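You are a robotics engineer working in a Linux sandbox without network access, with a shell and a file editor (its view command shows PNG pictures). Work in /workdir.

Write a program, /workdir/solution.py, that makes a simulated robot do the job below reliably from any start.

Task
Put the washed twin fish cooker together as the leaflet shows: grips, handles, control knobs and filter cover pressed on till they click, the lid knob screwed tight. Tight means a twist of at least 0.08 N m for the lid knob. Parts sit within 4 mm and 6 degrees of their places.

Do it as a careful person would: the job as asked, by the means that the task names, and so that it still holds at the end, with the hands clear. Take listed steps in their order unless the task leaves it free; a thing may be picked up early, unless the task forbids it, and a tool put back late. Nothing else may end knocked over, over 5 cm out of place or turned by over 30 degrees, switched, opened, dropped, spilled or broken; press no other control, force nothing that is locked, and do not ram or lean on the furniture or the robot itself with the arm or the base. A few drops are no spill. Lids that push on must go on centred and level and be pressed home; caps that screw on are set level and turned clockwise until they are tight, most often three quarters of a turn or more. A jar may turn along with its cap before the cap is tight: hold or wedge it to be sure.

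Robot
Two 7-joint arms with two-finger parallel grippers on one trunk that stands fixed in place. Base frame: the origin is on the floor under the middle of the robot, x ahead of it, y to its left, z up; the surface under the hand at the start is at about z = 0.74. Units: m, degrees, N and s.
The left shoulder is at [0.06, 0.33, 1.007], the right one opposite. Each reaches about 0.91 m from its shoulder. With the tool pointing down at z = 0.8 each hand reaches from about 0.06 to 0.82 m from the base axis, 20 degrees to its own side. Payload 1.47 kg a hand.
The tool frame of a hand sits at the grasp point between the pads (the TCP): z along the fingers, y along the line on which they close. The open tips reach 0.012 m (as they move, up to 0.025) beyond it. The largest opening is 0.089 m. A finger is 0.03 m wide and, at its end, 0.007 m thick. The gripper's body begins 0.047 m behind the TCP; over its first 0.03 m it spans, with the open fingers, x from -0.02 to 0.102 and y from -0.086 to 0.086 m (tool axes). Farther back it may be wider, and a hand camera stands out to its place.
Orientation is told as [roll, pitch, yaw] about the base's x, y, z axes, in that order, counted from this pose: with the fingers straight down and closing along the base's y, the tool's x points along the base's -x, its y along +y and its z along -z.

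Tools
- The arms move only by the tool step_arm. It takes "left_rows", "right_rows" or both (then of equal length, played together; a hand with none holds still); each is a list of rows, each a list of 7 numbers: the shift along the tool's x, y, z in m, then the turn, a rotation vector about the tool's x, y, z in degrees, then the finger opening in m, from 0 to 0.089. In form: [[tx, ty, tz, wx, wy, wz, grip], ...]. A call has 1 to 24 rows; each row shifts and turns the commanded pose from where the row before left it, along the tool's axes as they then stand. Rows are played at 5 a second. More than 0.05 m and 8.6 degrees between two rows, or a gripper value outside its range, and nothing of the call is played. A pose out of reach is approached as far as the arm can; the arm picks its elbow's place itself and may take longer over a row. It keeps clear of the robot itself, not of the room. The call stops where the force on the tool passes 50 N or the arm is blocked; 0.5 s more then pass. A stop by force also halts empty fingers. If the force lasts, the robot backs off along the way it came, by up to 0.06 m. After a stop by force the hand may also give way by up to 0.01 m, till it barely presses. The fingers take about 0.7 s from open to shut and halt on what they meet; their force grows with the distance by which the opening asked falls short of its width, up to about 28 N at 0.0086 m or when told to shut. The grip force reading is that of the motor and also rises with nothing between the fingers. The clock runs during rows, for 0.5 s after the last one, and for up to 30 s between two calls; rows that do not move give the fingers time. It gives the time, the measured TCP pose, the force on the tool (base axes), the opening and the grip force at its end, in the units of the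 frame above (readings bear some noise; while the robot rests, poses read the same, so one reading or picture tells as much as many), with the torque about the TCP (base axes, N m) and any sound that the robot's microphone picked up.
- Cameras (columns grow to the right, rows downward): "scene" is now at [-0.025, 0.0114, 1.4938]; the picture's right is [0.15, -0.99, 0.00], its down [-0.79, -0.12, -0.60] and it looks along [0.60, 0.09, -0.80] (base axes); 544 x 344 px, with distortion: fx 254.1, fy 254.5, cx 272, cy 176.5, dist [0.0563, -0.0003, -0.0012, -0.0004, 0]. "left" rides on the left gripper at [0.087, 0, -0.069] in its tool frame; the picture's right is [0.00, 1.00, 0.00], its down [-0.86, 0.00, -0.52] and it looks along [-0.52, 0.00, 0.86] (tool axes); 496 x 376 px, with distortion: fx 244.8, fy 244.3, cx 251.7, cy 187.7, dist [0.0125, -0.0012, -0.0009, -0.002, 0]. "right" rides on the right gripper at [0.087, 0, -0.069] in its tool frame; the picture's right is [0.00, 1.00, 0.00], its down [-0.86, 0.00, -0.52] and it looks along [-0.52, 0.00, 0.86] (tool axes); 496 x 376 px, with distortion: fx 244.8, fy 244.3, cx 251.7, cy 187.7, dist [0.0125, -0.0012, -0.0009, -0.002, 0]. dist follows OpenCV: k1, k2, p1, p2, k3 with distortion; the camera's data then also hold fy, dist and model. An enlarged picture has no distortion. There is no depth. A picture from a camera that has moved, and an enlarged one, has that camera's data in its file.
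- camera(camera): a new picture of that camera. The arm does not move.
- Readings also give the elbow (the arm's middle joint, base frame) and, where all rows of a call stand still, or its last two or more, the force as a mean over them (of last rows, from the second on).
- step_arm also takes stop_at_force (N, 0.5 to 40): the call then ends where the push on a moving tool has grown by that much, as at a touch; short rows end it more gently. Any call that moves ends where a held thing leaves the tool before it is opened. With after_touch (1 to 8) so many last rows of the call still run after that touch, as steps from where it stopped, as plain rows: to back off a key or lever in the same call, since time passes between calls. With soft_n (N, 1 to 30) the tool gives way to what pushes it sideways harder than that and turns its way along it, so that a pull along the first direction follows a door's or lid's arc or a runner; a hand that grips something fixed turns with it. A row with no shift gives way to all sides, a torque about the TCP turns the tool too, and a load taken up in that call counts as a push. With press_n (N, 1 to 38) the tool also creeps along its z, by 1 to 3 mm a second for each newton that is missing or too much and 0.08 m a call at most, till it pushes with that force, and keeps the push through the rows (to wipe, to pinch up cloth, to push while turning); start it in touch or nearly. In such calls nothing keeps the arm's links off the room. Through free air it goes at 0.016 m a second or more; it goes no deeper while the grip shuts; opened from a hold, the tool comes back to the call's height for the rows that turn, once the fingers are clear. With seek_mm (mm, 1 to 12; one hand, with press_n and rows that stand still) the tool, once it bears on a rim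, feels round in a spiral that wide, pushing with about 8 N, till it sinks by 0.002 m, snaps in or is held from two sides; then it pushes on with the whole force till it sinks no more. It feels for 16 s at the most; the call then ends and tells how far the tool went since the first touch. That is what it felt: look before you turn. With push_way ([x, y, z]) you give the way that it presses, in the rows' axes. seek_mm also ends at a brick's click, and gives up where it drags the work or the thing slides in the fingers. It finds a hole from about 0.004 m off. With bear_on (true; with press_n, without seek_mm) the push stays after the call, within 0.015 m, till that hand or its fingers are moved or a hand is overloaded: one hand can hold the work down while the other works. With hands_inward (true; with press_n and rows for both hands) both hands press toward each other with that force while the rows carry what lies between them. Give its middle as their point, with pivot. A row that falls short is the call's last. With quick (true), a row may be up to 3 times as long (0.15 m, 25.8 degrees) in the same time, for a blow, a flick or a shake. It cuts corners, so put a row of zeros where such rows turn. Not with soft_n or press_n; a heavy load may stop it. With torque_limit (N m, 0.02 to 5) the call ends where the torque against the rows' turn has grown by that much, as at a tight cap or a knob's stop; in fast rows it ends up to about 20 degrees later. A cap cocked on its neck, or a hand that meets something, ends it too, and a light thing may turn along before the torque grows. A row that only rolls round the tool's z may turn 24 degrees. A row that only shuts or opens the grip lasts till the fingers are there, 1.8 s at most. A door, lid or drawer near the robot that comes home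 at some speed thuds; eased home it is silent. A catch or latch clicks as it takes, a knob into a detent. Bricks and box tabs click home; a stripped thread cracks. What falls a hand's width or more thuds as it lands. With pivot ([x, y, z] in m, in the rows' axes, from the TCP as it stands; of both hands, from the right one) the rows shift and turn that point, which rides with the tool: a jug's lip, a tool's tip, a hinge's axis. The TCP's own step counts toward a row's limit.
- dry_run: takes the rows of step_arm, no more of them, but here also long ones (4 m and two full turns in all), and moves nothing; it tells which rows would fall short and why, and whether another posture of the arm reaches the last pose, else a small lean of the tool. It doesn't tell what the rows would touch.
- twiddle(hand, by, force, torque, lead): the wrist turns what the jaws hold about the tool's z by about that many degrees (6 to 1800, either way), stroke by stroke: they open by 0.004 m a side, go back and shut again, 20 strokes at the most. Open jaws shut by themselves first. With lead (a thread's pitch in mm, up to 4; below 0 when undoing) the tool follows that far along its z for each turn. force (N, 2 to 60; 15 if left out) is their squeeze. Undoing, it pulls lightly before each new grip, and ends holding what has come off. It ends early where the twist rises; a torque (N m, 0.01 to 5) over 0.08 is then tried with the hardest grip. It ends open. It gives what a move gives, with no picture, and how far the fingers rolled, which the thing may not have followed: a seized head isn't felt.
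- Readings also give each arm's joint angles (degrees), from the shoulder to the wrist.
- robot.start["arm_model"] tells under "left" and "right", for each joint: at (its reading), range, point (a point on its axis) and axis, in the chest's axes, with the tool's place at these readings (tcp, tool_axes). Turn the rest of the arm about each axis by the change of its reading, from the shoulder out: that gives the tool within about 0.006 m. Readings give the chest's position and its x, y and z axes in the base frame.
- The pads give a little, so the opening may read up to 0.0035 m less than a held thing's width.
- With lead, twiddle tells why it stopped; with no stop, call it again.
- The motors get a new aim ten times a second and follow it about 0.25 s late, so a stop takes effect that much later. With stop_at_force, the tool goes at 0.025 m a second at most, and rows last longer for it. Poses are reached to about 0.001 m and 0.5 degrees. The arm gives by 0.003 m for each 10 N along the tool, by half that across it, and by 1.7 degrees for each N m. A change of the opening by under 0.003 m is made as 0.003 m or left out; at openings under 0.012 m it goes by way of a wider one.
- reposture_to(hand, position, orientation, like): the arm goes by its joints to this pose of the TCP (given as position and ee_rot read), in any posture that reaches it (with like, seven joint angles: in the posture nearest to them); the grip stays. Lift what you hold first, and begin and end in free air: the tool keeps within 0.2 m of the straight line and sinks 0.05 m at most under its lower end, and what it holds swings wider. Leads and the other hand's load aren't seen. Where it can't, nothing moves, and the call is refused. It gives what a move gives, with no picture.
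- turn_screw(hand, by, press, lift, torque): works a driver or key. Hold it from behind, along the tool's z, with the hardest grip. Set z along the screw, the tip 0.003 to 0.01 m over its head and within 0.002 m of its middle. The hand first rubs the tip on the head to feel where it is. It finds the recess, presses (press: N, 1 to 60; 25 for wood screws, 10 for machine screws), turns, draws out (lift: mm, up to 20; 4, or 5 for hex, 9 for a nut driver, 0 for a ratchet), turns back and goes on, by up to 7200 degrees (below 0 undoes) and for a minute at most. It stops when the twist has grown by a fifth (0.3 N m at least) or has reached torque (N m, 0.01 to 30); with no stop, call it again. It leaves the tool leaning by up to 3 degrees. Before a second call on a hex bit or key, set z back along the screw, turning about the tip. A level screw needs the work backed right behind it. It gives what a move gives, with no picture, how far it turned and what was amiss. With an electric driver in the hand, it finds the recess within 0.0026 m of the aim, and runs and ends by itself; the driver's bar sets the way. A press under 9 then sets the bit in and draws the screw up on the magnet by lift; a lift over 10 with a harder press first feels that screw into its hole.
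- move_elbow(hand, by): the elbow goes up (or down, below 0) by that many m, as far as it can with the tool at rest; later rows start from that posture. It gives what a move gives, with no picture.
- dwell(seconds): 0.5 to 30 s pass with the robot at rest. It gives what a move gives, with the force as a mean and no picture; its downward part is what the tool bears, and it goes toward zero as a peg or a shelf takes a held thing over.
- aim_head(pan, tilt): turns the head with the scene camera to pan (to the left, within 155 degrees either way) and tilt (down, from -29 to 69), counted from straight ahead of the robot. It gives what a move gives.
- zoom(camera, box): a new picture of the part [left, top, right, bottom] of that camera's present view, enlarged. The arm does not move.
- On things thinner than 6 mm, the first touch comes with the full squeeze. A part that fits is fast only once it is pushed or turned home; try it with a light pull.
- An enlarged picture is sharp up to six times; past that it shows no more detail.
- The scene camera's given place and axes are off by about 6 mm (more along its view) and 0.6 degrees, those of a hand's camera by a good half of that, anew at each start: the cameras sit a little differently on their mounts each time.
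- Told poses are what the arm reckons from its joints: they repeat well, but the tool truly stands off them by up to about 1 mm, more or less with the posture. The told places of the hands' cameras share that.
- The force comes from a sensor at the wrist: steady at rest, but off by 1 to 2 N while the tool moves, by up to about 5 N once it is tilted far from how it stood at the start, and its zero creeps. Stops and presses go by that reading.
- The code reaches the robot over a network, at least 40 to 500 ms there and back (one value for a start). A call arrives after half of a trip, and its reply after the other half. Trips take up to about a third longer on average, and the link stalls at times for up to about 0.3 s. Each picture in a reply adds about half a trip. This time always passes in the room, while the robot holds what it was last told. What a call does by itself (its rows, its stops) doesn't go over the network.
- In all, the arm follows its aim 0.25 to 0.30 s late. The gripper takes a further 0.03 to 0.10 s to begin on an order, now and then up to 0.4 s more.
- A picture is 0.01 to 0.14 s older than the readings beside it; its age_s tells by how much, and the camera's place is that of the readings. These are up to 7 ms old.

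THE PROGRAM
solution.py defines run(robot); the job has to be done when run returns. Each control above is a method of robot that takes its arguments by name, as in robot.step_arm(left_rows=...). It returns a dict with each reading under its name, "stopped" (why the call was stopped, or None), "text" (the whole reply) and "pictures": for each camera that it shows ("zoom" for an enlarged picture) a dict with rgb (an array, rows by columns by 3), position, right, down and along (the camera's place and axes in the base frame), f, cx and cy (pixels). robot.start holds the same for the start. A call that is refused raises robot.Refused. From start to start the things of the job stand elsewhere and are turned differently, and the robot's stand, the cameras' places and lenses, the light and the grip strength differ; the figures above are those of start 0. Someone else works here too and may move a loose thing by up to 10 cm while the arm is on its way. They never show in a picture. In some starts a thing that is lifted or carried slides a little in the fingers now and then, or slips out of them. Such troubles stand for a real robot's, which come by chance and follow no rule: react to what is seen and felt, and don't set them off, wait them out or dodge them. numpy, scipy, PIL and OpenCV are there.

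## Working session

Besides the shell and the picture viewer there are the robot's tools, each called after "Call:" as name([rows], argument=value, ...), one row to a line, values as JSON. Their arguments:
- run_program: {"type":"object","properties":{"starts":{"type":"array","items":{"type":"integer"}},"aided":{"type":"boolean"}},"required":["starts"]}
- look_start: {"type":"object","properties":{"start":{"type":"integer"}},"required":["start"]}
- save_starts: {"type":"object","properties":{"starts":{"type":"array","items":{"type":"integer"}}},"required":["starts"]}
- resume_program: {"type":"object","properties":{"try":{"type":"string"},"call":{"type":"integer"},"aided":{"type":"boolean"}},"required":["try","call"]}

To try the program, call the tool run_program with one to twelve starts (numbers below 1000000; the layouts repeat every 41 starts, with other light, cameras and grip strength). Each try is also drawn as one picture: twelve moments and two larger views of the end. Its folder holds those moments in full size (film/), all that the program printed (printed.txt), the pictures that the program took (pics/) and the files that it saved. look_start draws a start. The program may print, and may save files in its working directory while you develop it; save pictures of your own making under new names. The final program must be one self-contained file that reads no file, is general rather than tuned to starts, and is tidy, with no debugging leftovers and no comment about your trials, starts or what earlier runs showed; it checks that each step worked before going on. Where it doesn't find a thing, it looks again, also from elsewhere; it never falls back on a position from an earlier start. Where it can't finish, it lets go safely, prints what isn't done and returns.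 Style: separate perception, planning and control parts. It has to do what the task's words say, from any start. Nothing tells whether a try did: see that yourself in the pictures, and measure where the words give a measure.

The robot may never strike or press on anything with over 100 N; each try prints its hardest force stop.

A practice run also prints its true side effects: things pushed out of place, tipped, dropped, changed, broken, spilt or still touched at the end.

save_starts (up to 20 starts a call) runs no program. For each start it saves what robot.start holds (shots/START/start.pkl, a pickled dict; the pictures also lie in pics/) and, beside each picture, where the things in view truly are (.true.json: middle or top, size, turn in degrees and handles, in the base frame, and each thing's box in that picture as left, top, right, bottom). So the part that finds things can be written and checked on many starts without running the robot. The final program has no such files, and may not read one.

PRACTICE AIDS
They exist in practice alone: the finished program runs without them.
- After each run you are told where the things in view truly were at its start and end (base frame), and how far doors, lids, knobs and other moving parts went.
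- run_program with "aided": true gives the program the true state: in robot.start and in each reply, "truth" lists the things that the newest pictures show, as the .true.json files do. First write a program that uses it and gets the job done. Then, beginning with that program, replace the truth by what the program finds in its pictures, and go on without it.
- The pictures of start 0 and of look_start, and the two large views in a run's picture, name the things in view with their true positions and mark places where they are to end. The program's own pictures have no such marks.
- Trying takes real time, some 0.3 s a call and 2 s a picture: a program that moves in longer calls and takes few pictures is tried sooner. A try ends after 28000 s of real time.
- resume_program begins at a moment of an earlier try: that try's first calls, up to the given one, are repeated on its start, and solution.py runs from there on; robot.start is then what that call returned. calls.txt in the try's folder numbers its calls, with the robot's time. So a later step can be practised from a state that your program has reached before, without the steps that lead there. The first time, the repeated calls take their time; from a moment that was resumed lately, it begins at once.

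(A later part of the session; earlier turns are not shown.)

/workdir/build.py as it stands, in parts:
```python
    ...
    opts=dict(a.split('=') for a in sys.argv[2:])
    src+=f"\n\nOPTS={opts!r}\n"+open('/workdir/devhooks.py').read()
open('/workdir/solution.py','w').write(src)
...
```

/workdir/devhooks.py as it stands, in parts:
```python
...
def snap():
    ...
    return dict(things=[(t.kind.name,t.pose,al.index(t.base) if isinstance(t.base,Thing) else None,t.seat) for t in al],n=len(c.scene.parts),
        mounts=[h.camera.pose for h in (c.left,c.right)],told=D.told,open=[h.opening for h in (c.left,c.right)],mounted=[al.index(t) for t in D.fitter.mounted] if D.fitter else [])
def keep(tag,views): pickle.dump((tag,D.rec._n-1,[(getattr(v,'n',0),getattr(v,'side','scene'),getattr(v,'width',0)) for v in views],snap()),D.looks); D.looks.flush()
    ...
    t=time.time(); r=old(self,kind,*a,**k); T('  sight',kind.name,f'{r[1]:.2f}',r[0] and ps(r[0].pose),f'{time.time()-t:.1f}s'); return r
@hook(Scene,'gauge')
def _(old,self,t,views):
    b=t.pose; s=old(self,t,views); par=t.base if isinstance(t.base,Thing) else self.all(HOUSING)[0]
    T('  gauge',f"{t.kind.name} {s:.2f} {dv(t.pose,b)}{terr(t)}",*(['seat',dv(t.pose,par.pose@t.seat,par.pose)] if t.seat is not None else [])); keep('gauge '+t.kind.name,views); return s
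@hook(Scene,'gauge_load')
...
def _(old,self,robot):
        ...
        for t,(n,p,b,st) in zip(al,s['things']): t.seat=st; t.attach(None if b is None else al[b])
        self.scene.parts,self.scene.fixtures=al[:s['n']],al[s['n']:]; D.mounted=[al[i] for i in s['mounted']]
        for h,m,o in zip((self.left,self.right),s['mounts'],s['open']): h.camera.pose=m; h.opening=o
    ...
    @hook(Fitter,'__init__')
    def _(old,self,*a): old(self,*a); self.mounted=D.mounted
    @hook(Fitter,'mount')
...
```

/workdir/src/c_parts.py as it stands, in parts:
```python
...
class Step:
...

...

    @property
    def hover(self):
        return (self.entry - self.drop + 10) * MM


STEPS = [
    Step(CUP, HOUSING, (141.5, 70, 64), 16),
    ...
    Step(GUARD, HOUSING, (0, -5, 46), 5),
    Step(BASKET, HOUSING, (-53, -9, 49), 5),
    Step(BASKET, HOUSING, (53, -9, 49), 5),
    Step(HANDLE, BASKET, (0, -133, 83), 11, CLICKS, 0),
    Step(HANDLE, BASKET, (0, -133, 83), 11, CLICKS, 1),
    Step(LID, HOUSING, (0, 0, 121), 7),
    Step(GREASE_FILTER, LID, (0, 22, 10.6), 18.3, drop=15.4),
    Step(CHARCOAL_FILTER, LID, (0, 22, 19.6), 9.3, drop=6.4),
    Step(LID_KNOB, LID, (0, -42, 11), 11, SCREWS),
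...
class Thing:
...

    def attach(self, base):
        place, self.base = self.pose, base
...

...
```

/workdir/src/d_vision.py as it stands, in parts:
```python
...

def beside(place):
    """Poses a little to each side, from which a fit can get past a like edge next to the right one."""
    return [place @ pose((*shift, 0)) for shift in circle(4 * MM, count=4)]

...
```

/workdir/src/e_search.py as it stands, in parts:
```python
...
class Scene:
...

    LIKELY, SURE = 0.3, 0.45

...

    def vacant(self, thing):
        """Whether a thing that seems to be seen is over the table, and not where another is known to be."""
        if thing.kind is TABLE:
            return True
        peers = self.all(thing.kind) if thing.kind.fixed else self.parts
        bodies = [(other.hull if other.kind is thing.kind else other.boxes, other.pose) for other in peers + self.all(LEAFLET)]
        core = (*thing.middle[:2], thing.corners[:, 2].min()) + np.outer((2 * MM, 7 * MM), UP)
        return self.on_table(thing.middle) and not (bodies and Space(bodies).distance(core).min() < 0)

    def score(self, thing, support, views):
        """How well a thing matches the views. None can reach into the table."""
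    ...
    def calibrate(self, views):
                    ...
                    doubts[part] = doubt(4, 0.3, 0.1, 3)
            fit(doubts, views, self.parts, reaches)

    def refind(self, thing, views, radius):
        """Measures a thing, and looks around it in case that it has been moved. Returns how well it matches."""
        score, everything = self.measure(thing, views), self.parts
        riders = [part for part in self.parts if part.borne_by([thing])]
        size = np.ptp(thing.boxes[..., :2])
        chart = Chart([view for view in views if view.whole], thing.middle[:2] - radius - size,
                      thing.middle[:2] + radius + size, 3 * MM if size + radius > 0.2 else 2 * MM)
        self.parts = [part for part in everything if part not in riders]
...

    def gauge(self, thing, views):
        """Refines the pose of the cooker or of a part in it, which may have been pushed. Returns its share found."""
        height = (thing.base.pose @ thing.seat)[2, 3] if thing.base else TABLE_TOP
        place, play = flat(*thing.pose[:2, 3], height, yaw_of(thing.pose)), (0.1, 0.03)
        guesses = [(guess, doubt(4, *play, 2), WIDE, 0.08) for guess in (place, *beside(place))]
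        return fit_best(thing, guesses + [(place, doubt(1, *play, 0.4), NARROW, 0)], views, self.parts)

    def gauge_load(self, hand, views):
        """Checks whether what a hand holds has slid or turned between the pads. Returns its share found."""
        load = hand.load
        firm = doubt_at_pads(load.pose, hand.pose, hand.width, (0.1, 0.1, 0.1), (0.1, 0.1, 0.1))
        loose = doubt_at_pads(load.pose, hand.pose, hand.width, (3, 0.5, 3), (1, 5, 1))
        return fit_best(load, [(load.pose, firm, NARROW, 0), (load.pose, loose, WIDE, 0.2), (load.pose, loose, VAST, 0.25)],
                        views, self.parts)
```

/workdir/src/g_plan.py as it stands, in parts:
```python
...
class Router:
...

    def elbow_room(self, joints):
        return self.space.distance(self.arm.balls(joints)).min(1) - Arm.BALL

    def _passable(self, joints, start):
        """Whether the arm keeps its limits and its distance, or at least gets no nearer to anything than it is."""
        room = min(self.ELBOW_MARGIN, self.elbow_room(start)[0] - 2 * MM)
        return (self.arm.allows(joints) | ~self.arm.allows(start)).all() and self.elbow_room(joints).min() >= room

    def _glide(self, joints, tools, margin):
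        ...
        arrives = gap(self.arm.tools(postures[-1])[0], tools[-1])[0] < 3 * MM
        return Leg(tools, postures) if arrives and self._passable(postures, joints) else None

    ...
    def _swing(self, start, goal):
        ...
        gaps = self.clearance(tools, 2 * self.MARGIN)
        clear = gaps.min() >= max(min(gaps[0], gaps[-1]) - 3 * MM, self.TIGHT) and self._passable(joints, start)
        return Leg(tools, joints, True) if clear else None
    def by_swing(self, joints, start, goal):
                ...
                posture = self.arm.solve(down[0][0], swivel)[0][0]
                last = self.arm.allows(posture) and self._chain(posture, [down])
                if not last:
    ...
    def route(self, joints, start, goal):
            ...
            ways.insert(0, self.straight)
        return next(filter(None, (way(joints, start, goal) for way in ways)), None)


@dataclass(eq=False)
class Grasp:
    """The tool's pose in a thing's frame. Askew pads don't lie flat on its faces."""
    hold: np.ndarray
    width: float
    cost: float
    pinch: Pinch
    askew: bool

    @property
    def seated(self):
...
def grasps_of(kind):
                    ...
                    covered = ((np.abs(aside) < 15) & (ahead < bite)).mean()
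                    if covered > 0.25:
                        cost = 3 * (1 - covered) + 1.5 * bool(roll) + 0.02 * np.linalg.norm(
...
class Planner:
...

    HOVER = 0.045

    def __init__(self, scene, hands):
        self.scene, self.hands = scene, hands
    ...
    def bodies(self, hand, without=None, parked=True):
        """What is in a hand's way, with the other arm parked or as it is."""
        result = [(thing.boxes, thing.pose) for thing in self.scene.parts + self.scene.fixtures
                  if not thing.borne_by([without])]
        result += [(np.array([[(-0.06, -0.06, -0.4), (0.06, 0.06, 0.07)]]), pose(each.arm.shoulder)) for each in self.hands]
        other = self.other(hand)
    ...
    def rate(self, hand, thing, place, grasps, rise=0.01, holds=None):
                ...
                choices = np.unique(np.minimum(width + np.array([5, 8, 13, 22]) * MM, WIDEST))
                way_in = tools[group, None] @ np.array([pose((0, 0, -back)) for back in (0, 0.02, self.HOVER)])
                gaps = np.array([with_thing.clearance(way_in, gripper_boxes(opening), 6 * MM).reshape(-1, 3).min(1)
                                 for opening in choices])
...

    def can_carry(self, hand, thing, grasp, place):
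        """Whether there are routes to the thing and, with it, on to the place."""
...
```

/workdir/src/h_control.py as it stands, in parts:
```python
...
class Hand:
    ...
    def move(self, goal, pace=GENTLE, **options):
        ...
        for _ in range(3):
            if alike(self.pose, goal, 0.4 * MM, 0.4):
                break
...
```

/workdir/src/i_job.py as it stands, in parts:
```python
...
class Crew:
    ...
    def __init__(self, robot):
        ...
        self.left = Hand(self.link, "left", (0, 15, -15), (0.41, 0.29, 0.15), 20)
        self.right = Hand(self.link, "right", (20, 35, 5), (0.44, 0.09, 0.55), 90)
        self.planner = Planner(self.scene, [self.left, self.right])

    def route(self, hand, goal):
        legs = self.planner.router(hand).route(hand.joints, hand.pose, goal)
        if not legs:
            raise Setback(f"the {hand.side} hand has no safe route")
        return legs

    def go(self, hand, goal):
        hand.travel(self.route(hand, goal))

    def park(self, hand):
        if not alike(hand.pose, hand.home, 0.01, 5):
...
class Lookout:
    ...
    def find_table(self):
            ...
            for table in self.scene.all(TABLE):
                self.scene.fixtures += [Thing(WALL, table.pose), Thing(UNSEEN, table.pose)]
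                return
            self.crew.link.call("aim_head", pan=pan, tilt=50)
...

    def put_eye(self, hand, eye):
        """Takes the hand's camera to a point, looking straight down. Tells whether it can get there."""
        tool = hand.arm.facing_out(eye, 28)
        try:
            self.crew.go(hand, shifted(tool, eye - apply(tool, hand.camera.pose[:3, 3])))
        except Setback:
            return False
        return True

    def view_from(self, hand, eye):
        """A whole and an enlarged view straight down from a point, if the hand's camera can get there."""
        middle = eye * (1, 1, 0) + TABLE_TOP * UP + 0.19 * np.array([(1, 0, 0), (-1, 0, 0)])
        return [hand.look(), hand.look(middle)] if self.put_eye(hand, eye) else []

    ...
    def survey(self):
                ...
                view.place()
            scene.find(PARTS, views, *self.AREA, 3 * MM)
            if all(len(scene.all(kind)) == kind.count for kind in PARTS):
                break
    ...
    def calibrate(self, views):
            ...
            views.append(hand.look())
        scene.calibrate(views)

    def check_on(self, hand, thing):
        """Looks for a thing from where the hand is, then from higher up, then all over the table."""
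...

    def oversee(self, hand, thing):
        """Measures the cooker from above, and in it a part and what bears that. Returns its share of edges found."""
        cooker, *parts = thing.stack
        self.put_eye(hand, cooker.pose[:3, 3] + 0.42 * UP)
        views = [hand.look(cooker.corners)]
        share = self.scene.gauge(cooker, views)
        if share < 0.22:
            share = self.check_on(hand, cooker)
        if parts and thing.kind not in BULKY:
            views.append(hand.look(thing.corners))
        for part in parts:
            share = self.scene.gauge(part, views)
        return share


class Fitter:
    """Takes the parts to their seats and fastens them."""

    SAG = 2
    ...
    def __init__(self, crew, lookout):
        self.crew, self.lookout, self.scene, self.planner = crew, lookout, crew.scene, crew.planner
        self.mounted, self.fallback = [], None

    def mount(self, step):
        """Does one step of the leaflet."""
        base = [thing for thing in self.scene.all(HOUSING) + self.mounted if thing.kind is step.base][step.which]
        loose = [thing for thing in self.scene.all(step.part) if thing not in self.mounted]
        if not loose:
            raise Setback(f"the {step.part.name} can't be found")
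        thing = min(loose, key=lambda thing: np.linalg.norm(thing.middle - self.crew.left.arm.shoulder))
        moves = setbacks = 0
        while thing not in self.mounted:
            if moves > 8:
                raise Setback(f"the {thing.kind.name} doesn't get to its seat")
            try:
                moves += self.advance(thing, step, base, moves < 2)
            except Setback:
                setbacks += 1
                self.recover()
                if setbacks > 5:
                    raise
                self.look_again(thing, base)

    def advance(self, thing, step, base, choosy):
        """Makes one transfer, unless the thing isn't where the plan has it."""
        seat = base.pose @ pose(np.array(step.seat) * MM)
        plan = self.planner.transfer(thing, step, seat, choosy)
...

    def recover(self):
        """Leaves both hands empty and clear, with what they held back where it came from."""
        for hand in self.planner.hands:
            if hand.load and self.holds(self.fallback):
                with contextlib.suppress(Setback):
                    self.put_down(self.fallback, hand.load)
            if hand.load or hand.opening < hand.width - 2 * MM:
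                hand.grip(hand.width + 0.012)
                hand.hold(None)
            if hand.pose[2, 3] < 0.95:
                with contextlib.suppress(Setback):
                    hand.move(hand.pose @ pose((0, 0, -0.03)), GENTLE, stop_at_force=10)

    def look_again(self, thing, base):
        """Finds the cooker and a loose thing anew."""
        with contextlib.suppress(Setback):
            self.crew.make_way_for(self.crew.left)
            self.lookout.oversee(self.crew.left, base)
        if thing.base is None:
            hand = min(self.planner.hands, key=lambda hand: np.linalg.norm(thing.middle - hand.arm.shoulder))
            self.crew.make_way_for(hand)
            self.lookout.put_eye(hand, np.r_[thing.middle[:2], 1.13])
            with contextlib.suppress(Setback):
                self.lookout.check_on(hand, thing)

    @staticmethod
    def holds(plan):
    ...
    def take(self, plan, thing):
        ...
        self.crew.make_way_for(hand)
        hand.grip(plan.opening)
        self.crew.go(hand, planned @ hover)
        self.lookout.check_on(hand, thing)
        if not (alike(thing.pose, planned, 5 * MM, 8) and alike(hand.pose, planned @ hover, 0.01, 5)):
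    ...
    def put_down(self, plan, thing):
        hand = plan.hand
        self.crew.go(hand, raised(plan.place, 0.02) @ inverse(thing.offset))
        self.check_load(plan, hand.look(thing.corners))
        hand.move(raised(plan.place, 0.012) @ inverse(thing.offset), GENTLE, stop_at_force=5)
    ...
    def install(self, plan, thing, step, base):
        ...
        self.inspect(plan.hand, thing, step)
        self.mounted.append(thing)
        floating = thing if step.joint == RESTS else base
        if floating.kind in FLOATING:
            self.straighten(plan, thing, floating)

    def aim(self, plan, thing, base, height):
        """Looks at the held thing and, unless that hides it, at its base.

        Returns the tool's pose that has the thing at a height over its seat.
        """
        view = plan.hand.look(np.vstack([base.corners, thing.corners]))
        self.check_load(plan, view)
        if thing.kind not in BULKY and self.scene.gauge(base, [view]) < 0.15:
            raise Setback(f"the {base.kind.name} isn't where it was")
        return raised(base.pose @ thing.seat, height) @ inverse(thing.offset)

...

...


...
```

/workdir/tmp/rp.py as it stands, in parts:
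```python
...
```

View /workdir/tmp/m.png

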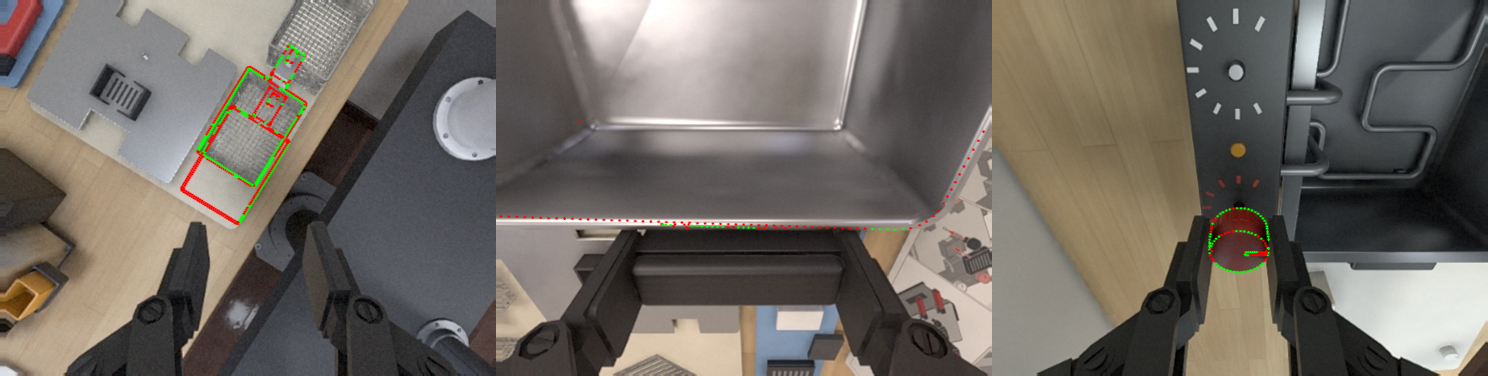

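```bash
cd /workdir/tmp; cat > r1.py <<'E'
from rp import *
def why(run,n,goal=None):
    R=Run(run); H,S,P=crew_at(R,n); h=H[1]; r=P.router(h); goal=h.home if goal is None else goal(h)
    print(run,n,ps(h.pose),h.joints,'room',r.elbow_room(h.joints).round(3),'clear',r.clearance(h.pose,0.05).round(3),'allows',h.arm.allows(h.joints),'route',bool(r.route(h.joints,h.pose,goal)))
    d=r.space.distance(h.arm.balls(h.joints))[0]-Arm.BALL; print('  balls',(d*1000).round())
    for rise,inset in ((0,0),(0,.12),(.07,0)):
        _,up,down=r._lift(h.pose,goal,r.SWING_HEIGHT+rise,inset)
        q=h.arm.track(h.joints,up[0]); print('  up',round(r.clearance(up[0],0.05).min(),4),round(up[1],4),r.elbow_room(q).min().round(3),h.arm.allows(q).all(),gap(h.arm.tools(q[-1])[0],up[0][-1])[0].round(4))
        post=h.arm.solve(down[0][0])[0][0]
        for stops in [[q[-1],post]]+[[q[-1],np.r_[v[:6],(q[-1][6]+post[6])/2],post] for v in h.arm.vias]:
            o=[]
            for a,b in itertools.pairwise(stops):
                J=np.linspace(a,b,30); o.append((round(r.clearance(h.arm.tools(J),0.028).min()*1000),round(r.elbow_room(J).min()*1000)))
            print('    ',o,end='')
        print()
why('029_start44',831); why('029_start48',741)
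def eye(h):
    e=np.array([.702,-.445,1.13]); t=h.arm.facing_out(e,28); return shifted(t,e-apply(t,h.camera.pose[:3,3]))
why('029_start44',780,eye)
E
python r1.py
```

```text
029_start44 831 (649 -424 1026)y-9t152 [ 63.2  16.6 -77.7 112.   27.9  38.3 -18.8] room [0.015] clear [-0.006] allows True route False
  balls [ 95. 149. 153. 153. 104. 157. 105. 123.  15.  43. 103. 131.  22.]
  up -0.0062 -0.0067 0.015 True 0.0
     [(-6, 0)]     [(-6, 15), (28, 28)]     [(-6, 4), (28, 69)]     [(-6, 15), (28, 69)]     [(-6, 15), (28, 4)]
  up -0.0062 -0.0067 0.015 True 0.0
     [(-6, 0)]     [(-6, 15), (28, 28)]     [(-6, 4), (28, 69)]     [(-6, 15), (28, 69)]     [(-6, 15), (28, 4)]
  up -0.0062 -0.0067 0.008 True 0.0
     [(-8, -13)]     [(-6, 8), (28, 28)]     [(-6, -9), (28, 69)]     [(-6, 8), (28, 69)]     [(-6, 8), (28, 4)]
029_start48 741 (418 -42 795)y-59t110 [112.2  68.6 -58.5 104.4  -5.5  70.  120.1] room [0.004] clear [0.002] allows True route False
  balls [167. 175. 162. 162. 200. 207. 182. 180.  54. 122.  64. 124.   4.]
  up -0.009 0.0015 0.005 True 0.0
     [(28, 29)]     [(28, 35), (28, 35)]     [(28, 35), (28, 71)]     [(28, 55), (28, 71)]     [(28, 106), (28, 9)]
  up -0.009 0.0015 0.005 True 0.0
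     [(28, 34)]     [(28, 35), (28, 35)]     [(28, 36), (28, 71)]     [(28, 36), (28, 71)]     [(28, 36), (28, 9)]
  up -0.009 0.0015 0.005 True 0.0
     [(28, 26)]     [(28, 35), (28, 35)]     [(28, 32), (28, 71)]     [(28, 53), (28, 71)]     [(28, 92), (28, 9)]
029_start44 780 (500 -239 1557)y122t90 [-13.  -29.7  15.6  96.9  28.   22.8 -18.5] room [0.068] clear [0.05] allows True route False
  balls [ 68. 153. 147. 147. 114. 193. 150. 170. 125. 122. 219. 215. 153.]
  up 0.05 0.002 0.068 True 0.0
     [(-10, -4)]     [(28, 28), (-10, 8)]     [(28, 68), (-10, -3)]     [(28, 68), (-10, 8)]     [(28, 4), (-10, 8)]
  up 0.05 0.002 0.068 True 0.0
     [(-10, -4)]     [(28, 28), (-10, 8)]     [(28, 68), (-10, -3)]     [(28, 68), (-10, 8)]     [(28, 4), (-10, 8)]
  up 0.05 0.002 0.068 True 0.0
     [(-13, -18)]     [(28, 28), (-10, 1)]     [(28, 68), (-10, -16)]     [(28, 68), (-10, 2)]     [(28, 4), (-10, 2)]
```

```bash
cd /workdir; cat tmp/ed.py; cat > tmp/e1.py <<'E'
from ed import *
# ---- perception
fn('e','Scene.vacant','''
    def vacant(self, thing):
        """Whether a thing that seems to be seen is over the table, and not where another is known to be."""
        if thing.kind is TABLE:
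            return True
        peers = self.all(thing.kind) if thing.kind.fixed else self.parts
        bodies = [(other.hull if other.kind is thing.kind else other.boxes, other.pose) for other in peers + self.all(LEAFLET)]
        core = np.linspace((*thing.middle[:2], thing.corners[:, 2].min() + 2 * MM), thing.middle, 4)
        return self.on_table(thing.middle) and not (bodies and Space(bodies).distance(core).min() < 0)
''')
sub('d','''def beside(place):
    """Poses a little to each side, from which a fit can get past a like edge next to the right one."""
    return [place @ pose((*shift, 0)) for shift in circle(4 * MM, count=4)]''','''def beside(place, distance=4 * MM, count=4):
    """Poses a little to each side, from which a fit can get past a like edge next to the right one."""
    return [place @ pose((*shift, 0)) for shift in circle(distance, count=count)]''')
sub('e','''            fit(doubts, views, self.parts, reaches)

''','''            fit(doubts, views, self.parts, reaches)

    def survey_table(self, views):
        """Measures the table, and with it the walls, from near by."""
        table = self.all(TABLE)[0]
        places = [table.pose, *beside(table.pose, 0.01), *beside(table.pose, 0.025, 8)]
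        fit_best(table, [(place, doubt(25, 0.3, 0.05, 2), (20, 14, 10, 7, 5, 4, 3), 0) for place in places], views, self.parts)

''')
fn('e','Scene.gauge','''
    def gauge(self, thing, views):
        """Refines the pose of the cooker or of a part in it, which may have been pushed. Tells whether it shows."""
        before, height = thing.pose, (thing.base.pose @ thing.seat)[2, 3] if thing.base else TABLE_TOP
        place, play = flat(*before[:2, 3], height, yaw_of(before)), (0.1, 0.03)
        guesses = [(guess, doubt(4, *play, 2), WIDE, 0.08) for guess in (place, *beside(place))]
        shows = fit_best(thing, guesses + [(place, doubt(1, *play, 0.4), NARROW, 0)], views, self.parts) > self.SHOWS
        if not shows:
            thing.pose = before
        elif thing.kind.pointer:
            turn_to_pointer(thing, views, self.parts)
        return shows
''')
sub('e','LIKELY, SURE = 0.3, 0.45','SHOWS, LIKELY, SURE = 0.22, 0.3, 0.45')
fn('e','Scene.gauge_load','''
    def gauge_load(self, hand, views):
        """Checks whether what a hand holds has slid or turned between the pads. Returns its share found."""
        load = hand.load
        firm = doubt_at_pads(load.pose, hand.pose, hand.width, (0.1, 0.1, 0.1), (0.1, 0.1, 0.1))
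        loose = doubt_at_pads(load.pose, hand.pose, hand.width, (3, 0.5, 3), (1, 5, 1))
        guesses = [(load.pose, firm, NARROW, 0), (load.pose, loose, WIDE, 0.2), (load.pose, loose, VAST, 0.25)]
        share = fit_best(load, guesses, views, self.parts)
        if load.kind.pointer and load.pose[2, 2] > 0.5:
            turn_to_pointer(load, views[-1:], self.parts)
        return share
''')
# ---- parts
sub('c','Step(BASKET, HOUSING, (-53, -9, 49), 5)','Step(BASKET, HOUSING, (-53, -10, 49), 5)')
sub('c','Step(BASKET, HOUSING, (53, -9, 49), 5)','Step(BASKET, HOUSING, (53, -10, 49), 5)')
sub('c','Step(LID, HOUSING, (0, 0, 121), 7)','Step(LID, POT, (0, 0, 93), 7)')
sub('c','18.3, drop=15.4','18.3, drop=17')
sub('c','9.3, drop=6.4','9.3, drop=8')
sub('c','''    def attach(self, base):''','''    @property
    def due(self):
        """Where a mounted thing is when it and all that bears it are in their seats."""
        return self.base.due @ self.seat if self.base else self.pose

    def attach(self, base):''')
# ---- planning
sub('g','if covered > 0.25:','if covered > max(0.25, 4 / pinch.height):')
sub('g','''    def elbow_room(self, joints):
        return self.space.distance(self.arm.balls(joints)).min(1) - Arm.BALL
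''','''    def elbow_room(self, joints):
        return self.space.distance(self.arm.balls(joints)).min(1) - Arm.BALL

    def _sure_footed(self, joints):
        """Whether the elbow has room to stray where the upper arm stands upright, for there rows may take it either way."""
        room = self.space.distance(self.arm.balls(joints)[:, :4]).min(1) - 0.16 * ramp(np.abs(joints[:, 1]), 16, 8)
        return room.min() >= min(Arm.BALL, room[0] - 0.01)
''')
sub('g','''        return Leg(tools, postures) if arrives and self._passable(postures, joints) else None''',
'''        safe = self._passable(postures, joints) and self._sure_footed(np.vstack([joints, postures]))
        return Leg(tools, postures) if arrives and safe else None''')
sub('g','''        clear = gaps.min() >= max(min(gaps[0], gaps[-1]) - 3 * MM, self.TIGHT) and self._passable(joints, start)''',
'''        least = max(min(gaps[0], gaps[-1]) - 3 * MM, min(self.TIGHT, gaps[0] - MM))
        clear = gaps.min() >= least and self._passable(joints, start)''')
sub('g','''                last = self.arm.allows(posture) and self._chain(posture, [down])''',
'''                last = self.arm.allows(posture) and self._sure_footed(np.array([self.arm.vias[1], posture])) and self._chain(posture, [down])''')
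sub('g','''        return next(filter(None, (way(joints, start, goal) for way in ways)), None)
''','''        return next(filter(None, (way(joints, start, goal) for way in ways)), None)

    def detour(self, joints, start, goal):
        """A route that begins with a step out of a tight place, or None."""
        ways = [-start[:3, 2], *(np.r_[way, rise] for rise in (0.4, 0) for way in circle(1, count=8))]
        for distance, way in itertools.product((0.03, 0.08), ways):
            aside = shifted(start, distance * unit(way))
            first = self._chain(joints, [(between(start, aside, 0.01), self._margin_at(start))])
            rest = first and self.route(first[-1].joints[-1], aside, goal)
            if rest:
                return first + rest
        return None
''')
sub('g','''        result = [(thing.boxes, thing.pose) for thing in self.scene.parts + self.scene.fixtures
                  if not thing.borne_by([without])]
''','''        shunned = [] if hand is self.hands[0] else self.scene.all(HOUSING)
        result = [(thing.boxes + self.BERTH * bool(thing.borne_by(shunned)), thing.pose)
                  for thing in self.scene.parts + self.scene.fixtures if not thing.borne_by([without])]
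''')
sub('g','''        """What is in a hand's way, with the other arm parked or as it is."""''','''        """What is in a hand's way, with the other arm parked or as it is. The helping hand gives the cooker a berth."""''')
sub('g','''    HOVER = 0.045
''','''    HOVER = 0.045
    BERTH = np.array([[-0.015], [0.015]])
''')
sub('g','''                way_in = tools[group, None] @ np.array([pose((0, 0, -back)) for back in (0, 0.02, self.HOVER)])
                gaps = np.array([with_thing.clearance(way_in, gripper_boxes(opening), 6 * MM).reshape(-1, 3).min(1)''',
'''                way_in = tools[group, None] @ np.array([pose((0, 0, -back)) for back in (0, 0.02, *[self.HOVER] * 3)])
                way_in[..., 2, 3] += (0, 0, 0, 0.035, 0.08)
                gaps = np.array([with_thing.clearance(way_in, gripper_boxes(opening), 6 * MM).reshape(-1, 5).min(1)''')
sub('g','''    def can_carry(self, hand, thing, grasp, place):''','''    def regrip(self, things):
        """The best way for the assembling hand to grip one of the mounted things, as (thing, hold, opening), or None."""
        ways = []
        for thing in things:
            grasps = [grasp for grasp in grasps_of(thing.kind) if not grasp.askew]
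            costs, openings = self.rate(self.hands[0], thing, thing.pose, grasps, holds=[grasp.seated for grasp in grasps])
            costs += [grasp.cost for grasp in grasps]
            best = costs.argmin()
            ways.append((costs[best], thing, grasps[best].seated, min(openings[best], grasps[best].width + 0.012)))
        cost, *way = min(ways, key=lambda way: way[0])
        return way if np.isfinite(cost) else None

    def can_carry(self, hand, thing, grasp, place):''')
# ---- control
sub('h','if alike(self.pose, goal, 0.4 * MM, 0.4):','if alike(self.pose, goal, 0.9 * MM, 0.6):')
E
cd tmp && python e1.py; grep -n "^def between" -A5 ../src/a_geometry.py; grep -n "^def circle" -A4 ../src/*.py
```

```text
import re,os
os.chdir('/workdir/src')
F={f[0]:f for f in os.listdir('.') if f.endswith('.py')}
def sub(k,old,new):
    s=open(F[k]).read(); assert s.count(old)==1,(k,s.count(old),old); open(F[k],'w').write(s.replace(old,new))
def fn(k,name,new):
    """replace a function / method ('Class.name' or 'name'); new='' deletes it"""
    s=open(F[k]).read(); start=0; ind=''
    if '.' in name:
        c,name=name.split('.'); start=re.search(rf'^class {c}\b',s,re.M).start(); ind='    '
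    m=re.compile(rf'^{ind}(@[^\n]*\n{ind})?(def|class) {name}\b.*?(?=^{ind}\S|^\S|\Z)',re.S|re.M).search(s,start); assert m,(k,name)
    old=m.group(0); tail=old[len(old.rstrip('\n')):]
    open(F[k],'w').write(s[:m.start()]+(new.strip('\n')+tail if new else '')+s[m.end():])
115:def between(a, b, shift=0.015, angle=5.0):
116-    """Evenly spaced poses after a, up to b."""
117-    distance, degrees = gap(b, a)
118-    count = int(max(distance / shift, degrees / angle)) + 1
119-    return np.array([nudged(a, difference(b, a) * (i + 1) / count) for i in range(count)])
120-
../src/b_shape.py:23:def circle(radius, x=0.0, y=0.0, count=24):
../src/b_shape.py-24-    angles = np.linspace(0, 2 * np.pi, count, endpoint=False)
../src/b_shape.py-25-    return np.c_[x + radius * np.cos(angles), y + radius * np.sin(angles)]
../src/b_shape.py-26-
../src/b_shape.py-27-
```

```bash
cd /workdir/tmp; cat > e2.py <<'E'
from ed import *
fn('g','Router._sure_footed','''
    def footing(self, joints):
        """The room that is left if the elbow strays: where the upper arm stands upright, rows may take it either way."""
        room = self.space.distance(self.arm.balls(joints)[:, :4]).min(1) - Arm.BALL
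        return (room - 0.12 * ramp(np.abs(joints[..., 1]), 16, 8)).min()
''')
sub('g','self._sure_footed(np.vstack([joints, postures]))','self.footing(postures) >= min(0, self.footing(joints) - 0.01)')
sub('g','self._sure_footed(np.array([self.arm.vias[1], posture]))','self.footing(posture) >= 0')
E
python e2.py; cat > mv.py <<'E'
from rp import *
for r in sys.argv[1:]:
    R=Run(r); first={}; out=[]; seen=set()
    steps={int(l.split()[0]):' '.join(l.split()[3:5]) for l in open(R.dir+'/trace.txt') if ' STEP ' in l}
    st=start_truth(R.start)
    for n in R.pics():
        cur=steps[max([k for k in steps if k<n])] if any(k<n for k in steps) else 'survey'
        for t in R.truth(n):
            c=[u for u in st if u['name']==t['name']]
            if not c: st.append(t); continue
            d=min(np.linalg.norm(np.subtract(u['centre'],t['centre'])) for u in c)
            if 0.02<d<0.115 and abs(t['centre'][2]-c[0]['centre'][2])<0.01 and t['name'] not in seen: seen.add(t['name']); out.append(f"{t['name']} {d*1000:.0f} @{n} in {cur};")
    print(r[-2:],*out)
E
python mv.py 029_start4{1,2,3,4,5,6,7,8,9} 029_start50
```

```text
41
42 side grip 107 @117 in 1 side; red heat knob 41 @261 in 5 red; white timer knob 42 @312 in 6 white;
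43 side grip 29 @104 in 1 side; small fry basket 101 @379 in 8 basket;
44 side grip 21 @196 in 2 side; red heat knob 47 @318 in 5 red; lid knob 43 @829 in 15 lid;
45 fish cooker lid 57 @499 in 12 lid;
46
47 small fry basket 53 @322 in 8 basket;
48 drip cup 64 @70 in 0 drip; side grip 73 @121 in 1 side; white timer knob 66 @320 in 6 white;
49
50 red heat knob 44 @224 in 5 red; small fry basket 37 @384 in 8 basket;
```

```bash
cd /workdir/tmp; cat > e3.py <<'E'
from ed import *
sub('i','(20, 35, 5), (0.44','(30, 44, 17), (0.44')
fn('i','Crew.route','''
    def route(self, hand, goal):
        router = self.planner.router(hand)
        legs = router.route(hand.joints, hand.pose, goal) or router.detour(hand.joints, hand.pose, goal)
        if not legs:
            raise Setback(f"the {hand.side} hand has no safe route")
        return legs
''')
sub('i','''    def park(self, hand):''','''    def carry(self, hand, goal):
        """Takes a load to the goal, and feels its way down."""
        *before, descent = self.route(hand, goal)
        hand.travel(before)
        if hand.follow(descent.tools, GENTLE, stop_at_force=6):
            raise Setback(f"the {hand.load.kind.name} met something on its way down")

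    def park(self, hand):''')
fn('i','Lookout.put_eye','''
    def put_eye(self, hand, eye):
        """Takes the hand's camera to a point or near it, looking straight down. Tells whether it can get there."""
        router, inward = self.crew.planner.router(hand), np.array([0, -np.sign(eye[1]), 0])
        for point in eye + np.outer((0, 0.05, 0.1, 0.16), inward):
            tool = hand.arm.facing_out(point, 28)
            tool = shifted(tool, point - apply(tool, hand.camera.pose[:3, 3]))
            legs = router.clearance(tool, 0.04)[0] > 0.03 and router.route(hand.joints, hand.pose, tool)
            if legs:
                hand.travel(legs)
                return True
        return False
''')
sub('i','''            scene.find(PARTS, views, *self.AREA, 3 * MM)
''','''            scene.survey_table([view for view in views if view.whole])
            scene.find(PARTS, views, *self.AREA, 3 * MM)
''')
sub('i','''                self.scene.fixtures += [Thing(WALL, table.pose), Thing(UNSEEN, table.pose)]
''','''                for kind in (WALL, UNSEEN):
                    self.scene.fixtures.append(Thing(kind, table.pose))
                    self.scene.fixtures[-1].attach(table)
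''')
sub('i','''        scene.calibrate(views)
''','''        scene.calibrate(views)
        scene.survey_table([view for view in views if view.whole])
''')
fn('i','Lookout.oversee','''
    def oversee(self, hand, thing):
        """Measures the cooker from above, with what lies loose in it and the given part. Tells whether that shows."""
        cooker = thing.stack[0]
        parts = [part for part in self.scene.parts if part.borne_by([cooker])]
        points = np.vstack([part.corners for part in parts])
        if not self.put_eye(hand, np.r_[(points.min(0) + points.max(0))[:2] / 2, TABLE_TOP + 0.42]):
            self.crew.park(hand)
        views = [hand.look(points)]
        if not self.scene.gauge(cooker, views):
            self.check_on(hand, cooker)
            views = [hand.look()]
        if thing is not cooker and thing.kind not in BULKY:
            views.append(hand.look(thing.corners))
        chosen = [part for part in parts if part.kind in FLOATING or part in thing.stack[1:]]
        shown = {part: self.scene.gauge(part, views) for part in sorted(chosen, key=lambda part: len(part.stack))}
        return shown.get(thing, True)
''')
fn('i','Fitter.mount','''
    def mount(self, step):
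        """Does one step of the leaflet, with whichever of the like parts is nearest and gives least trouble."""
        base = [thing for thing in self.scene.all(HOUSING) + self.mounted if thing.kind is step.base][step.which]
        troubles = {thing: 0 for thing in self.scene.all(step.part) if thing not in self.mounted}
        if not troubles:
            raise Setback(f"the {step.part.name} can't be found")
        moves, shoulder = 0, self.crew.left.arm.shoulder
        while not any(thing in self.mounted for thing in troubles):
            thing = min(troubles, key=lambda thing: np.linalg.norm(thing.middle - shoulder) + troubles[thing] // 2)
            if moves > 9:
                raise Setback(f"the {thing.kind.name} doesn't get to its seat")
            try:
                moves += self.advance(thing, step, base, moves < 2)
            except Setback:
                troubles[thing] += 1
                self.recover()
                if sum(troubles.values()) > 7:
                    raise
                self.look_again(thing, base)
        with contextlib.suppress(Setback):
            self.true_up()
''')
fn('i','Fitter.recover','''
    def recover(self):
        """Leaves both hands empty, with what they held back where it came from or else on what is below."""
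        for hand in self.planner.hands:
            if hand.load and self.holds(self.fallback):
                try:
                    self.put_down(self.fallback, hand.load)
                except Setback:
                    if hand.load and self.holds(self.fallback):
                        with contextlib.suppress(Setback):
                            hand.move(raised(hand.pose, TABLE_TOP - hand.load.corners[:, 2].min()), GENTLE, stop_at_force=4)
            if hand.load or hand.opening < hand.width - 2 * MM:
                hand.hold(None)
                hand.grip(hand.width + 0.008)
''')
fn('i','Fitter.look_again','''
    def look_again(self, thing, base):
        """Finds the cooker and a loose thing anew."""
        with contextlib.suppress(Setback):
            self.crew.make_way_for(self.crew.left)
            self.lookout.oversee(self.crew.left, base)
        if thing.base is None:
            hand = min(self.planner.hands, key=lambda hand: np.linalg.norm(thing.middle - hand.arm.shoulder))
            with contextlib.suppress(Setback):
                self.crew.make_way_for(hand)
                self.lookout.put_eye(hand, np.r_[thing.middle[:2], 1.13])
                self.lookout.check_on(hand, thing)
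''')
sub('i','''        hand.grip(plan.opening)
        self.crew.go(hand, planned @ hover)
''','''        if hand.pose[2, 3] > 0.95:
            hand.grip(plan.opening)
        self.crew.go(hand, planned @ hover)
        hand.grip(plan.opening)
''')
fn('i','Fitter.check_load','''
    def check_load(self, plan, *views):
        """Checks that the hand still holds its load, and measures how it sits in the fingers."""
        if not self.holds(plan):
            raise Setback(f"the {plan.hand.load.kind.name} has slipped")
        self.scene.gauge_load(plan.hand, views)
''')
sub('i','''        self.crew.go(hand, raised(plan.place, 0.02) @ inverse(thing.offset))
''','''        self.crew.carry(hand, raised(plan.place, 0.02) @ inverse(thing.offset))
''')
sub('i','''        self.mounted.append(thing)
        floating = thing if step.joint == RESTS else base
        if floating.kind in FLOATING:
            self.straighten(plan, thing, floating)
''','''        self.mounted.append(thing)
        if step.joint == CLICKS:
            self.clicked_on.append(thing)
''')
sub('i','self.mounted, self.fallback = [], None','self.mounted, self.clicked_on, self.fallback = [], [], None')
fn('i','Fitter.aim','''
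    def aim(self, plan, thing, base, height):
        """Looks at the held thing and, unless that hides it, at its base.

        Returns the tool's pose that has the thing at a height over its seat, and whether the base is in doubt.
        """
        views = [plan.hand.look(np.vstack([base.corners, thing.corners]))]
        if thing.kind.pointer:
            views.append(plan.hand.look(thing.corners))
        self.check_load(plan, *views)
        missed = thing.kind not in BULKY and not self.scene.gauge(base, views)
        return raised(base.pose @ thing.seat, height) @ inverse(thing.offset), missed
''')
sub('i','''            planned, goal = goal, self.aim(plan, thing, base, height)
''','''            planned, (goal, missed) = goal, self.aim(plan, thing, base, height)
            if missed and thing not in self.doubted:
                self.doubted.add(thing)
                raise Setback(f"the {base.kind.name} isn't where it was")
''')
sub('i','''self.mounted, self.clicked_on, self.fallback = [], [], None''','''self.mounted, self.clicked_on, self.doubted, self.fallback = [], [], set(), None''')
sub('i','step.hover + step.drop * MM), (*probe, 0))','step.hover + step.drop * MM)[0], (*probe, 0))')
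fn('i','Fitter.straighten','''
    def true_up(self):
        """Shifts the parts that lie loose in the cooker to the middles of their seats, as far as they can be gripped."""
        for part in self.mounted:
            group = [part] + [thing for thing in self.clicked_on if thing.base is part]
            for slack in (1.5, 1.9, 2.3) if part.kind in FLOATING else ():
                if all(alike(thing.pose, thing.due, slack * MM, slack) for thing in group):
                    break
                way = None if self.laden(part) else self.planner.regrip(group)
                if way:
                    self.shift(part, *way)

    def laden(self, part):
        """Whether a part that was set on later keeps this one from being shifted."""
        later = self.mounted[self.mounted.index(part) + 1:]
        return part.kind in (POT, GUARD) and any(thing.kind is BASKET for thing in later)

    def shift(self, part, thing, hold, opening):
        """Grips a thing that is the part or is fast on it, and slides it to where it is due."""
        hand = self.crew.left
        hand.grip(opening)
        self.crew.go(hand, thing.pose @ hold @ pose((0, 0, -Planner.HOVER)))
        self.scene.gauge(part, [hand.look(thing.corners)]) if thing is not part else None
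        if not hand.move(thing.pose @ hold, GENTLE, stop_at_force=5):
            hand.grip(0)
            before = hand.pose
            hand.move(thing.due @ inverse(thing.pose) @ before, CREEP, stop_at_force=9)
            part.pose = hand.pose @ inverse(before) @ part.pose
            hand.grip(opening)
        hand.back_off(Planner.HOVER)
        self.lookout.oversee(hand, thing)
''')
sub('i','''        self.scene.gauge(part, [hand.look(thing.corners)]) if thing is not part else None
''','')
sub('i','hand.twiddle(720, 0.15, 1.0)','hand.twiddle(720, 0.13, 1.0)')
fn('i','Fitter.inspect','''
    def inspect(self, hand, thing, step):
        """Checks that the thing that has been let go sits in its seat."""
        thing.offset = thing.seat = pose(np.array(step.seat) * MM)
        shows = self.lookout.oversee(hand, thing)
        if step.joint == RESTS and not (shows and alike(thing.offset, thing.seat, 8 * MM, 8)):
            thing.attach(None)
            raise Setback(f"the {thing.kind.name} doesn't sit in its seat")
''')
E
python e3.py; cd ..; sed -i 's/^RIGHT=((20,35,5)/RIGHT=((30,44,17)/' tmp/rp.py
python - <<'E'
s=open('/workdir/devhooks.py').read()
s=s.replace("""f"{t.kind.name} {s:.2f} {dv(t.pose,b)}{terr(t)}",*(['seat',dv(t.pose,par.pose@t.seat,par.pose)]""","""f"{t.kind.name} {D.share:.2f} {dv(t.pose,b)}{terr(t)}",*(['due',dv(t.pose,t.due,par.pose)]""")
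s=s.replace("@hook(Scene,'gauge')\n","""_fb=fit_best
def fit_best(*a):
    D.share=_fb(*a); return D.share
@hook(Fitter,'shift')
def _(old,self,part,thing,*a):
    T(' SHIFT',part.kind.name,'by',thing.kind.name,dv(thing.pose,thing.due)); return old(self,part,thing,*a)
@hook(Scene,'survey_table')
def _(old,self,views):
    old(self,views); T(' table',f'{D.share:.2f}',ps(self.all(TABLE)[0].pose))
@hook(Scene,'gauge')
""")
s=s.replace("mounted=[al.index(t) for t in D.fitter.mounted] if D.fitter else [])","mounted=[al.index(t) for t in D.fitter.mounted] if D.fitter else [],clicked=[al.index(t) for t in D.fitter.clicked_on] if D.fitter else [])")
s=s.replace("D.mounted=[al[i] for i in s['mounted']]","D.mounted=[al[i] for i in s['mounted']]; D.clicked=[al[i] for i in s['clicked']]").replace("self.mounted=D.mounted","self.mounted=D.mounted; self.clicked_on=D.clicked")
open('/workdir/devhooks.py','w').write(s)
E
cat > tmp/plantest.py <<'E'
"""python plantest.py RUN.. : plan every step offline from the surveyed state, with routes as at run time"""
from rp import *
class Fake(Hand):
    pose=property(lambda s:s._p); joints=property(lambda s:s._q); width=property(lambda s:s._w)
    def at(s,legs): s._p,s._q=legs[-1].tools[-1],legs[-1].joints[-1]
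def setup(R,sn):
    H,S,P=crew_at(R,0,sn)
    for h in H: h.__class__=Fake; h._p=h.home; h._q=h.arm.solve(h.home)[0][0]; h._w=WIDEST
    return H,S,P
def go(P,h,goal,log):
    r=P.router(h); legs=r.route(h.joints,h.pose,goal)
    if not legs:
        legs=r.detour(h.joints,h.pose,goal); log.append('DETOUR' if legs else 'NOROUTE')
    if legs: h.at(legs)
    else: h._p=goal; h._q=h.arm.solve(goal)[0][0]
def play(H,S,P,steps=STEPS,mounted=None):
    mounted=mounted or []; out=[]
    for step in steps:
        base=[t for t in S.all(HOUSING)+mounted if t.kind is step.base][step.which]
        th=min((t for t in S.all(step.part) if t not in mounted),key=lambda t:np.linalg.norm(t.middle-H[0].arm.shoulder))
        seat=base.pose@pose(np.array(step.seat)*MM); log=[]; t0=time.time()
        for moves in range(5):
            try: p=P.transfer(th,step,seat,moves<2)
            except Setback as e: log.append('FAIL '+str(e)[:14]); break
            h=p.hand; o=P.other(h); log.append(h.side[0]+('' if p.final else 'p' if p.taken_by else 's')+('%d'%(180-tilt_of(th.pose@p.grasp.hold)) if tilt_of(th.pose@p.grasp.hold)<150 else ''))
            if not alike(o.pose,o.home,.01,5): go(P,o,o.home,log)
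            h._w=p.opening; g=th.pose@p.grasp.hold; hv=pose((0,0,-P.HOVER)); go(P,h,g@hv,log)
            h._q=h.arm.track(h._q,between(g@hv,g))[-1]; h._p=g; h._w=p.grasp.width; h.hold(th)
            if p.taken_by:
                go(P,h,p.place@p.grasp.hold,log); h.hold(None); o._w=p.taken_by.width+.012
                go(P,o,th.pose@p.taken_by.hold@pose((0,0,-.1)),log); g=th.pose@p.taken_by.hold; o._q=o.arm.track(o._q,between(o._p,g))[-1]; o._p=g; o.hold(th)
                g=h._p@pose((0,0,-.1)); h._q=h.arm.track(h._q,between(h._p,g))[-1]; h._p=g; go(P,h,h.home,log)
                p=P.standing(o,th,[(0,p.taken_by,o._w)],step,P.seatings(th,step,seat)); h=o
                if not p: log.append('FAIL stand'); o.hold(None); break
            go(P,h,raised(p.place,step.hover if p.final else .02)@p.grasp.hold,log); h.hold(None); th.pose=p.place
            g=p.place@p.grasp.seated@hv; h._q=h.arm.track(h._q,between(h._p,g))[-1]; h._p=g; h._w=min(p.opening,p.grasp.width+.008)
            if p.final: break
        else: log.append('FAIL loop')
        th.attach(base); th.offset=th.seat=pose(np.array(step.seat)*MM); mounted.append(th)
        if th.kind in FLOATING and not P.regrip([th]): log.append('NOREGRIP')
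        if th.kind is COVER:
            log+=['NOREGRIP '+t.kind.name for t in mounted if t.kind in(HANDLE,COVER) and not P.regrip([t])]
        out.append('+'.join(log)+(f'({time.time()-t0:.0f}s)' if time.time()-t0>8 else ''))
    return out
def surveyed(r):
    R=Run(r); H,S,P=setup(R,first_state(R))
    for w in S.all(WALL): w.attach(S.all(TABLE)[0])
    S.survey_table([v for v in survey_views(R) if v.whole]); return R,H,S,P
if __name__=='__main__':
    for r in sys.argv[1:]:
        R,H,S,P=surveyed(r); print(r[-2:],' '.join(play(H,S,P)),flush=True)
E
cd tmp; (python plantest.py 029_start4{1,2,3,4,5,6,8,9} > o1.txt 2>&1 &) ; python plantest.py 028_start1{0,1,2,3,4,5,6,7,8,9} 2>&1 | tail -14; sleep 5; tail -14 o1.txt
```

```text
10 ls+l rs+l ls+l l l l ls+l ls50+l l l l rs+l l rs+l rs+l rs+l rs+l
11 l ls+l l l l l l l l l l l l rs+l rs+l+DETOUR rs+l rs+l
12 l l l l l l l rs+l l rs+l rs+l rs+l l rs+l rs+l rs+l rs+l
13 ls+l ls+l l l l l l rs+l l l l l l rs+l rs+l rs+l rs+l
14 l l l l l ls+l l rs+l l l l ls+l l rs+l rs+l rs+l+DETOUR rs+l
15 l l l l l l l l l l l l l rs+l rs+l rs+l rs+l
16 l l ls+l l l l ls+l rs+l ls+l l ls+l ls+l l rs+l rs+l+DETOUR rs+l+DETOUR rs+l
17 l l l l l l l rs+l l rs+l rs+l rs+l l rs+l rs+l rs+l rs+l
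18 l ls+l l l l l l rs+l l l l l l rs+l rs+l rs+l+DETOUR rs+l
19 l ls+l l l l ls+l l rs+l l l l l l rs+l rs+l rs+l rs+l
41 l l l l l ls+l l rs+l l l ls+l ls+l l rs+l rs+l rs+l rs+l
42 l ls+l l l l ls+l ls+l rs+l l l l rs+l l rs+l rs+l rp+l rs+l
43 l ls+l l l l l l rs+l ls32+l l l ls+l l rs+l rs+l rs+l+DETOUR rs+l
44 l ls+l ls+l l l ls+l l rs+l l l l l l rs+l rs+l rp+l rs+l
45 l l l l l l l rs+l l l l l ls+l rs+l rs+l rs+l+DETOUR rs+l
46 l l l l l l l rs+l+DETOUR l l l l l rs+l rs+l rs+l rs+l
48 ls+l ls+l l l l l ls+l rs+l+DETOUR l l l l l rs+l rs+l rs+l rs+l
49 l l l l l l l rs+l l l l l l rs+l rs+l rs+l+DETOUR rs+l
```

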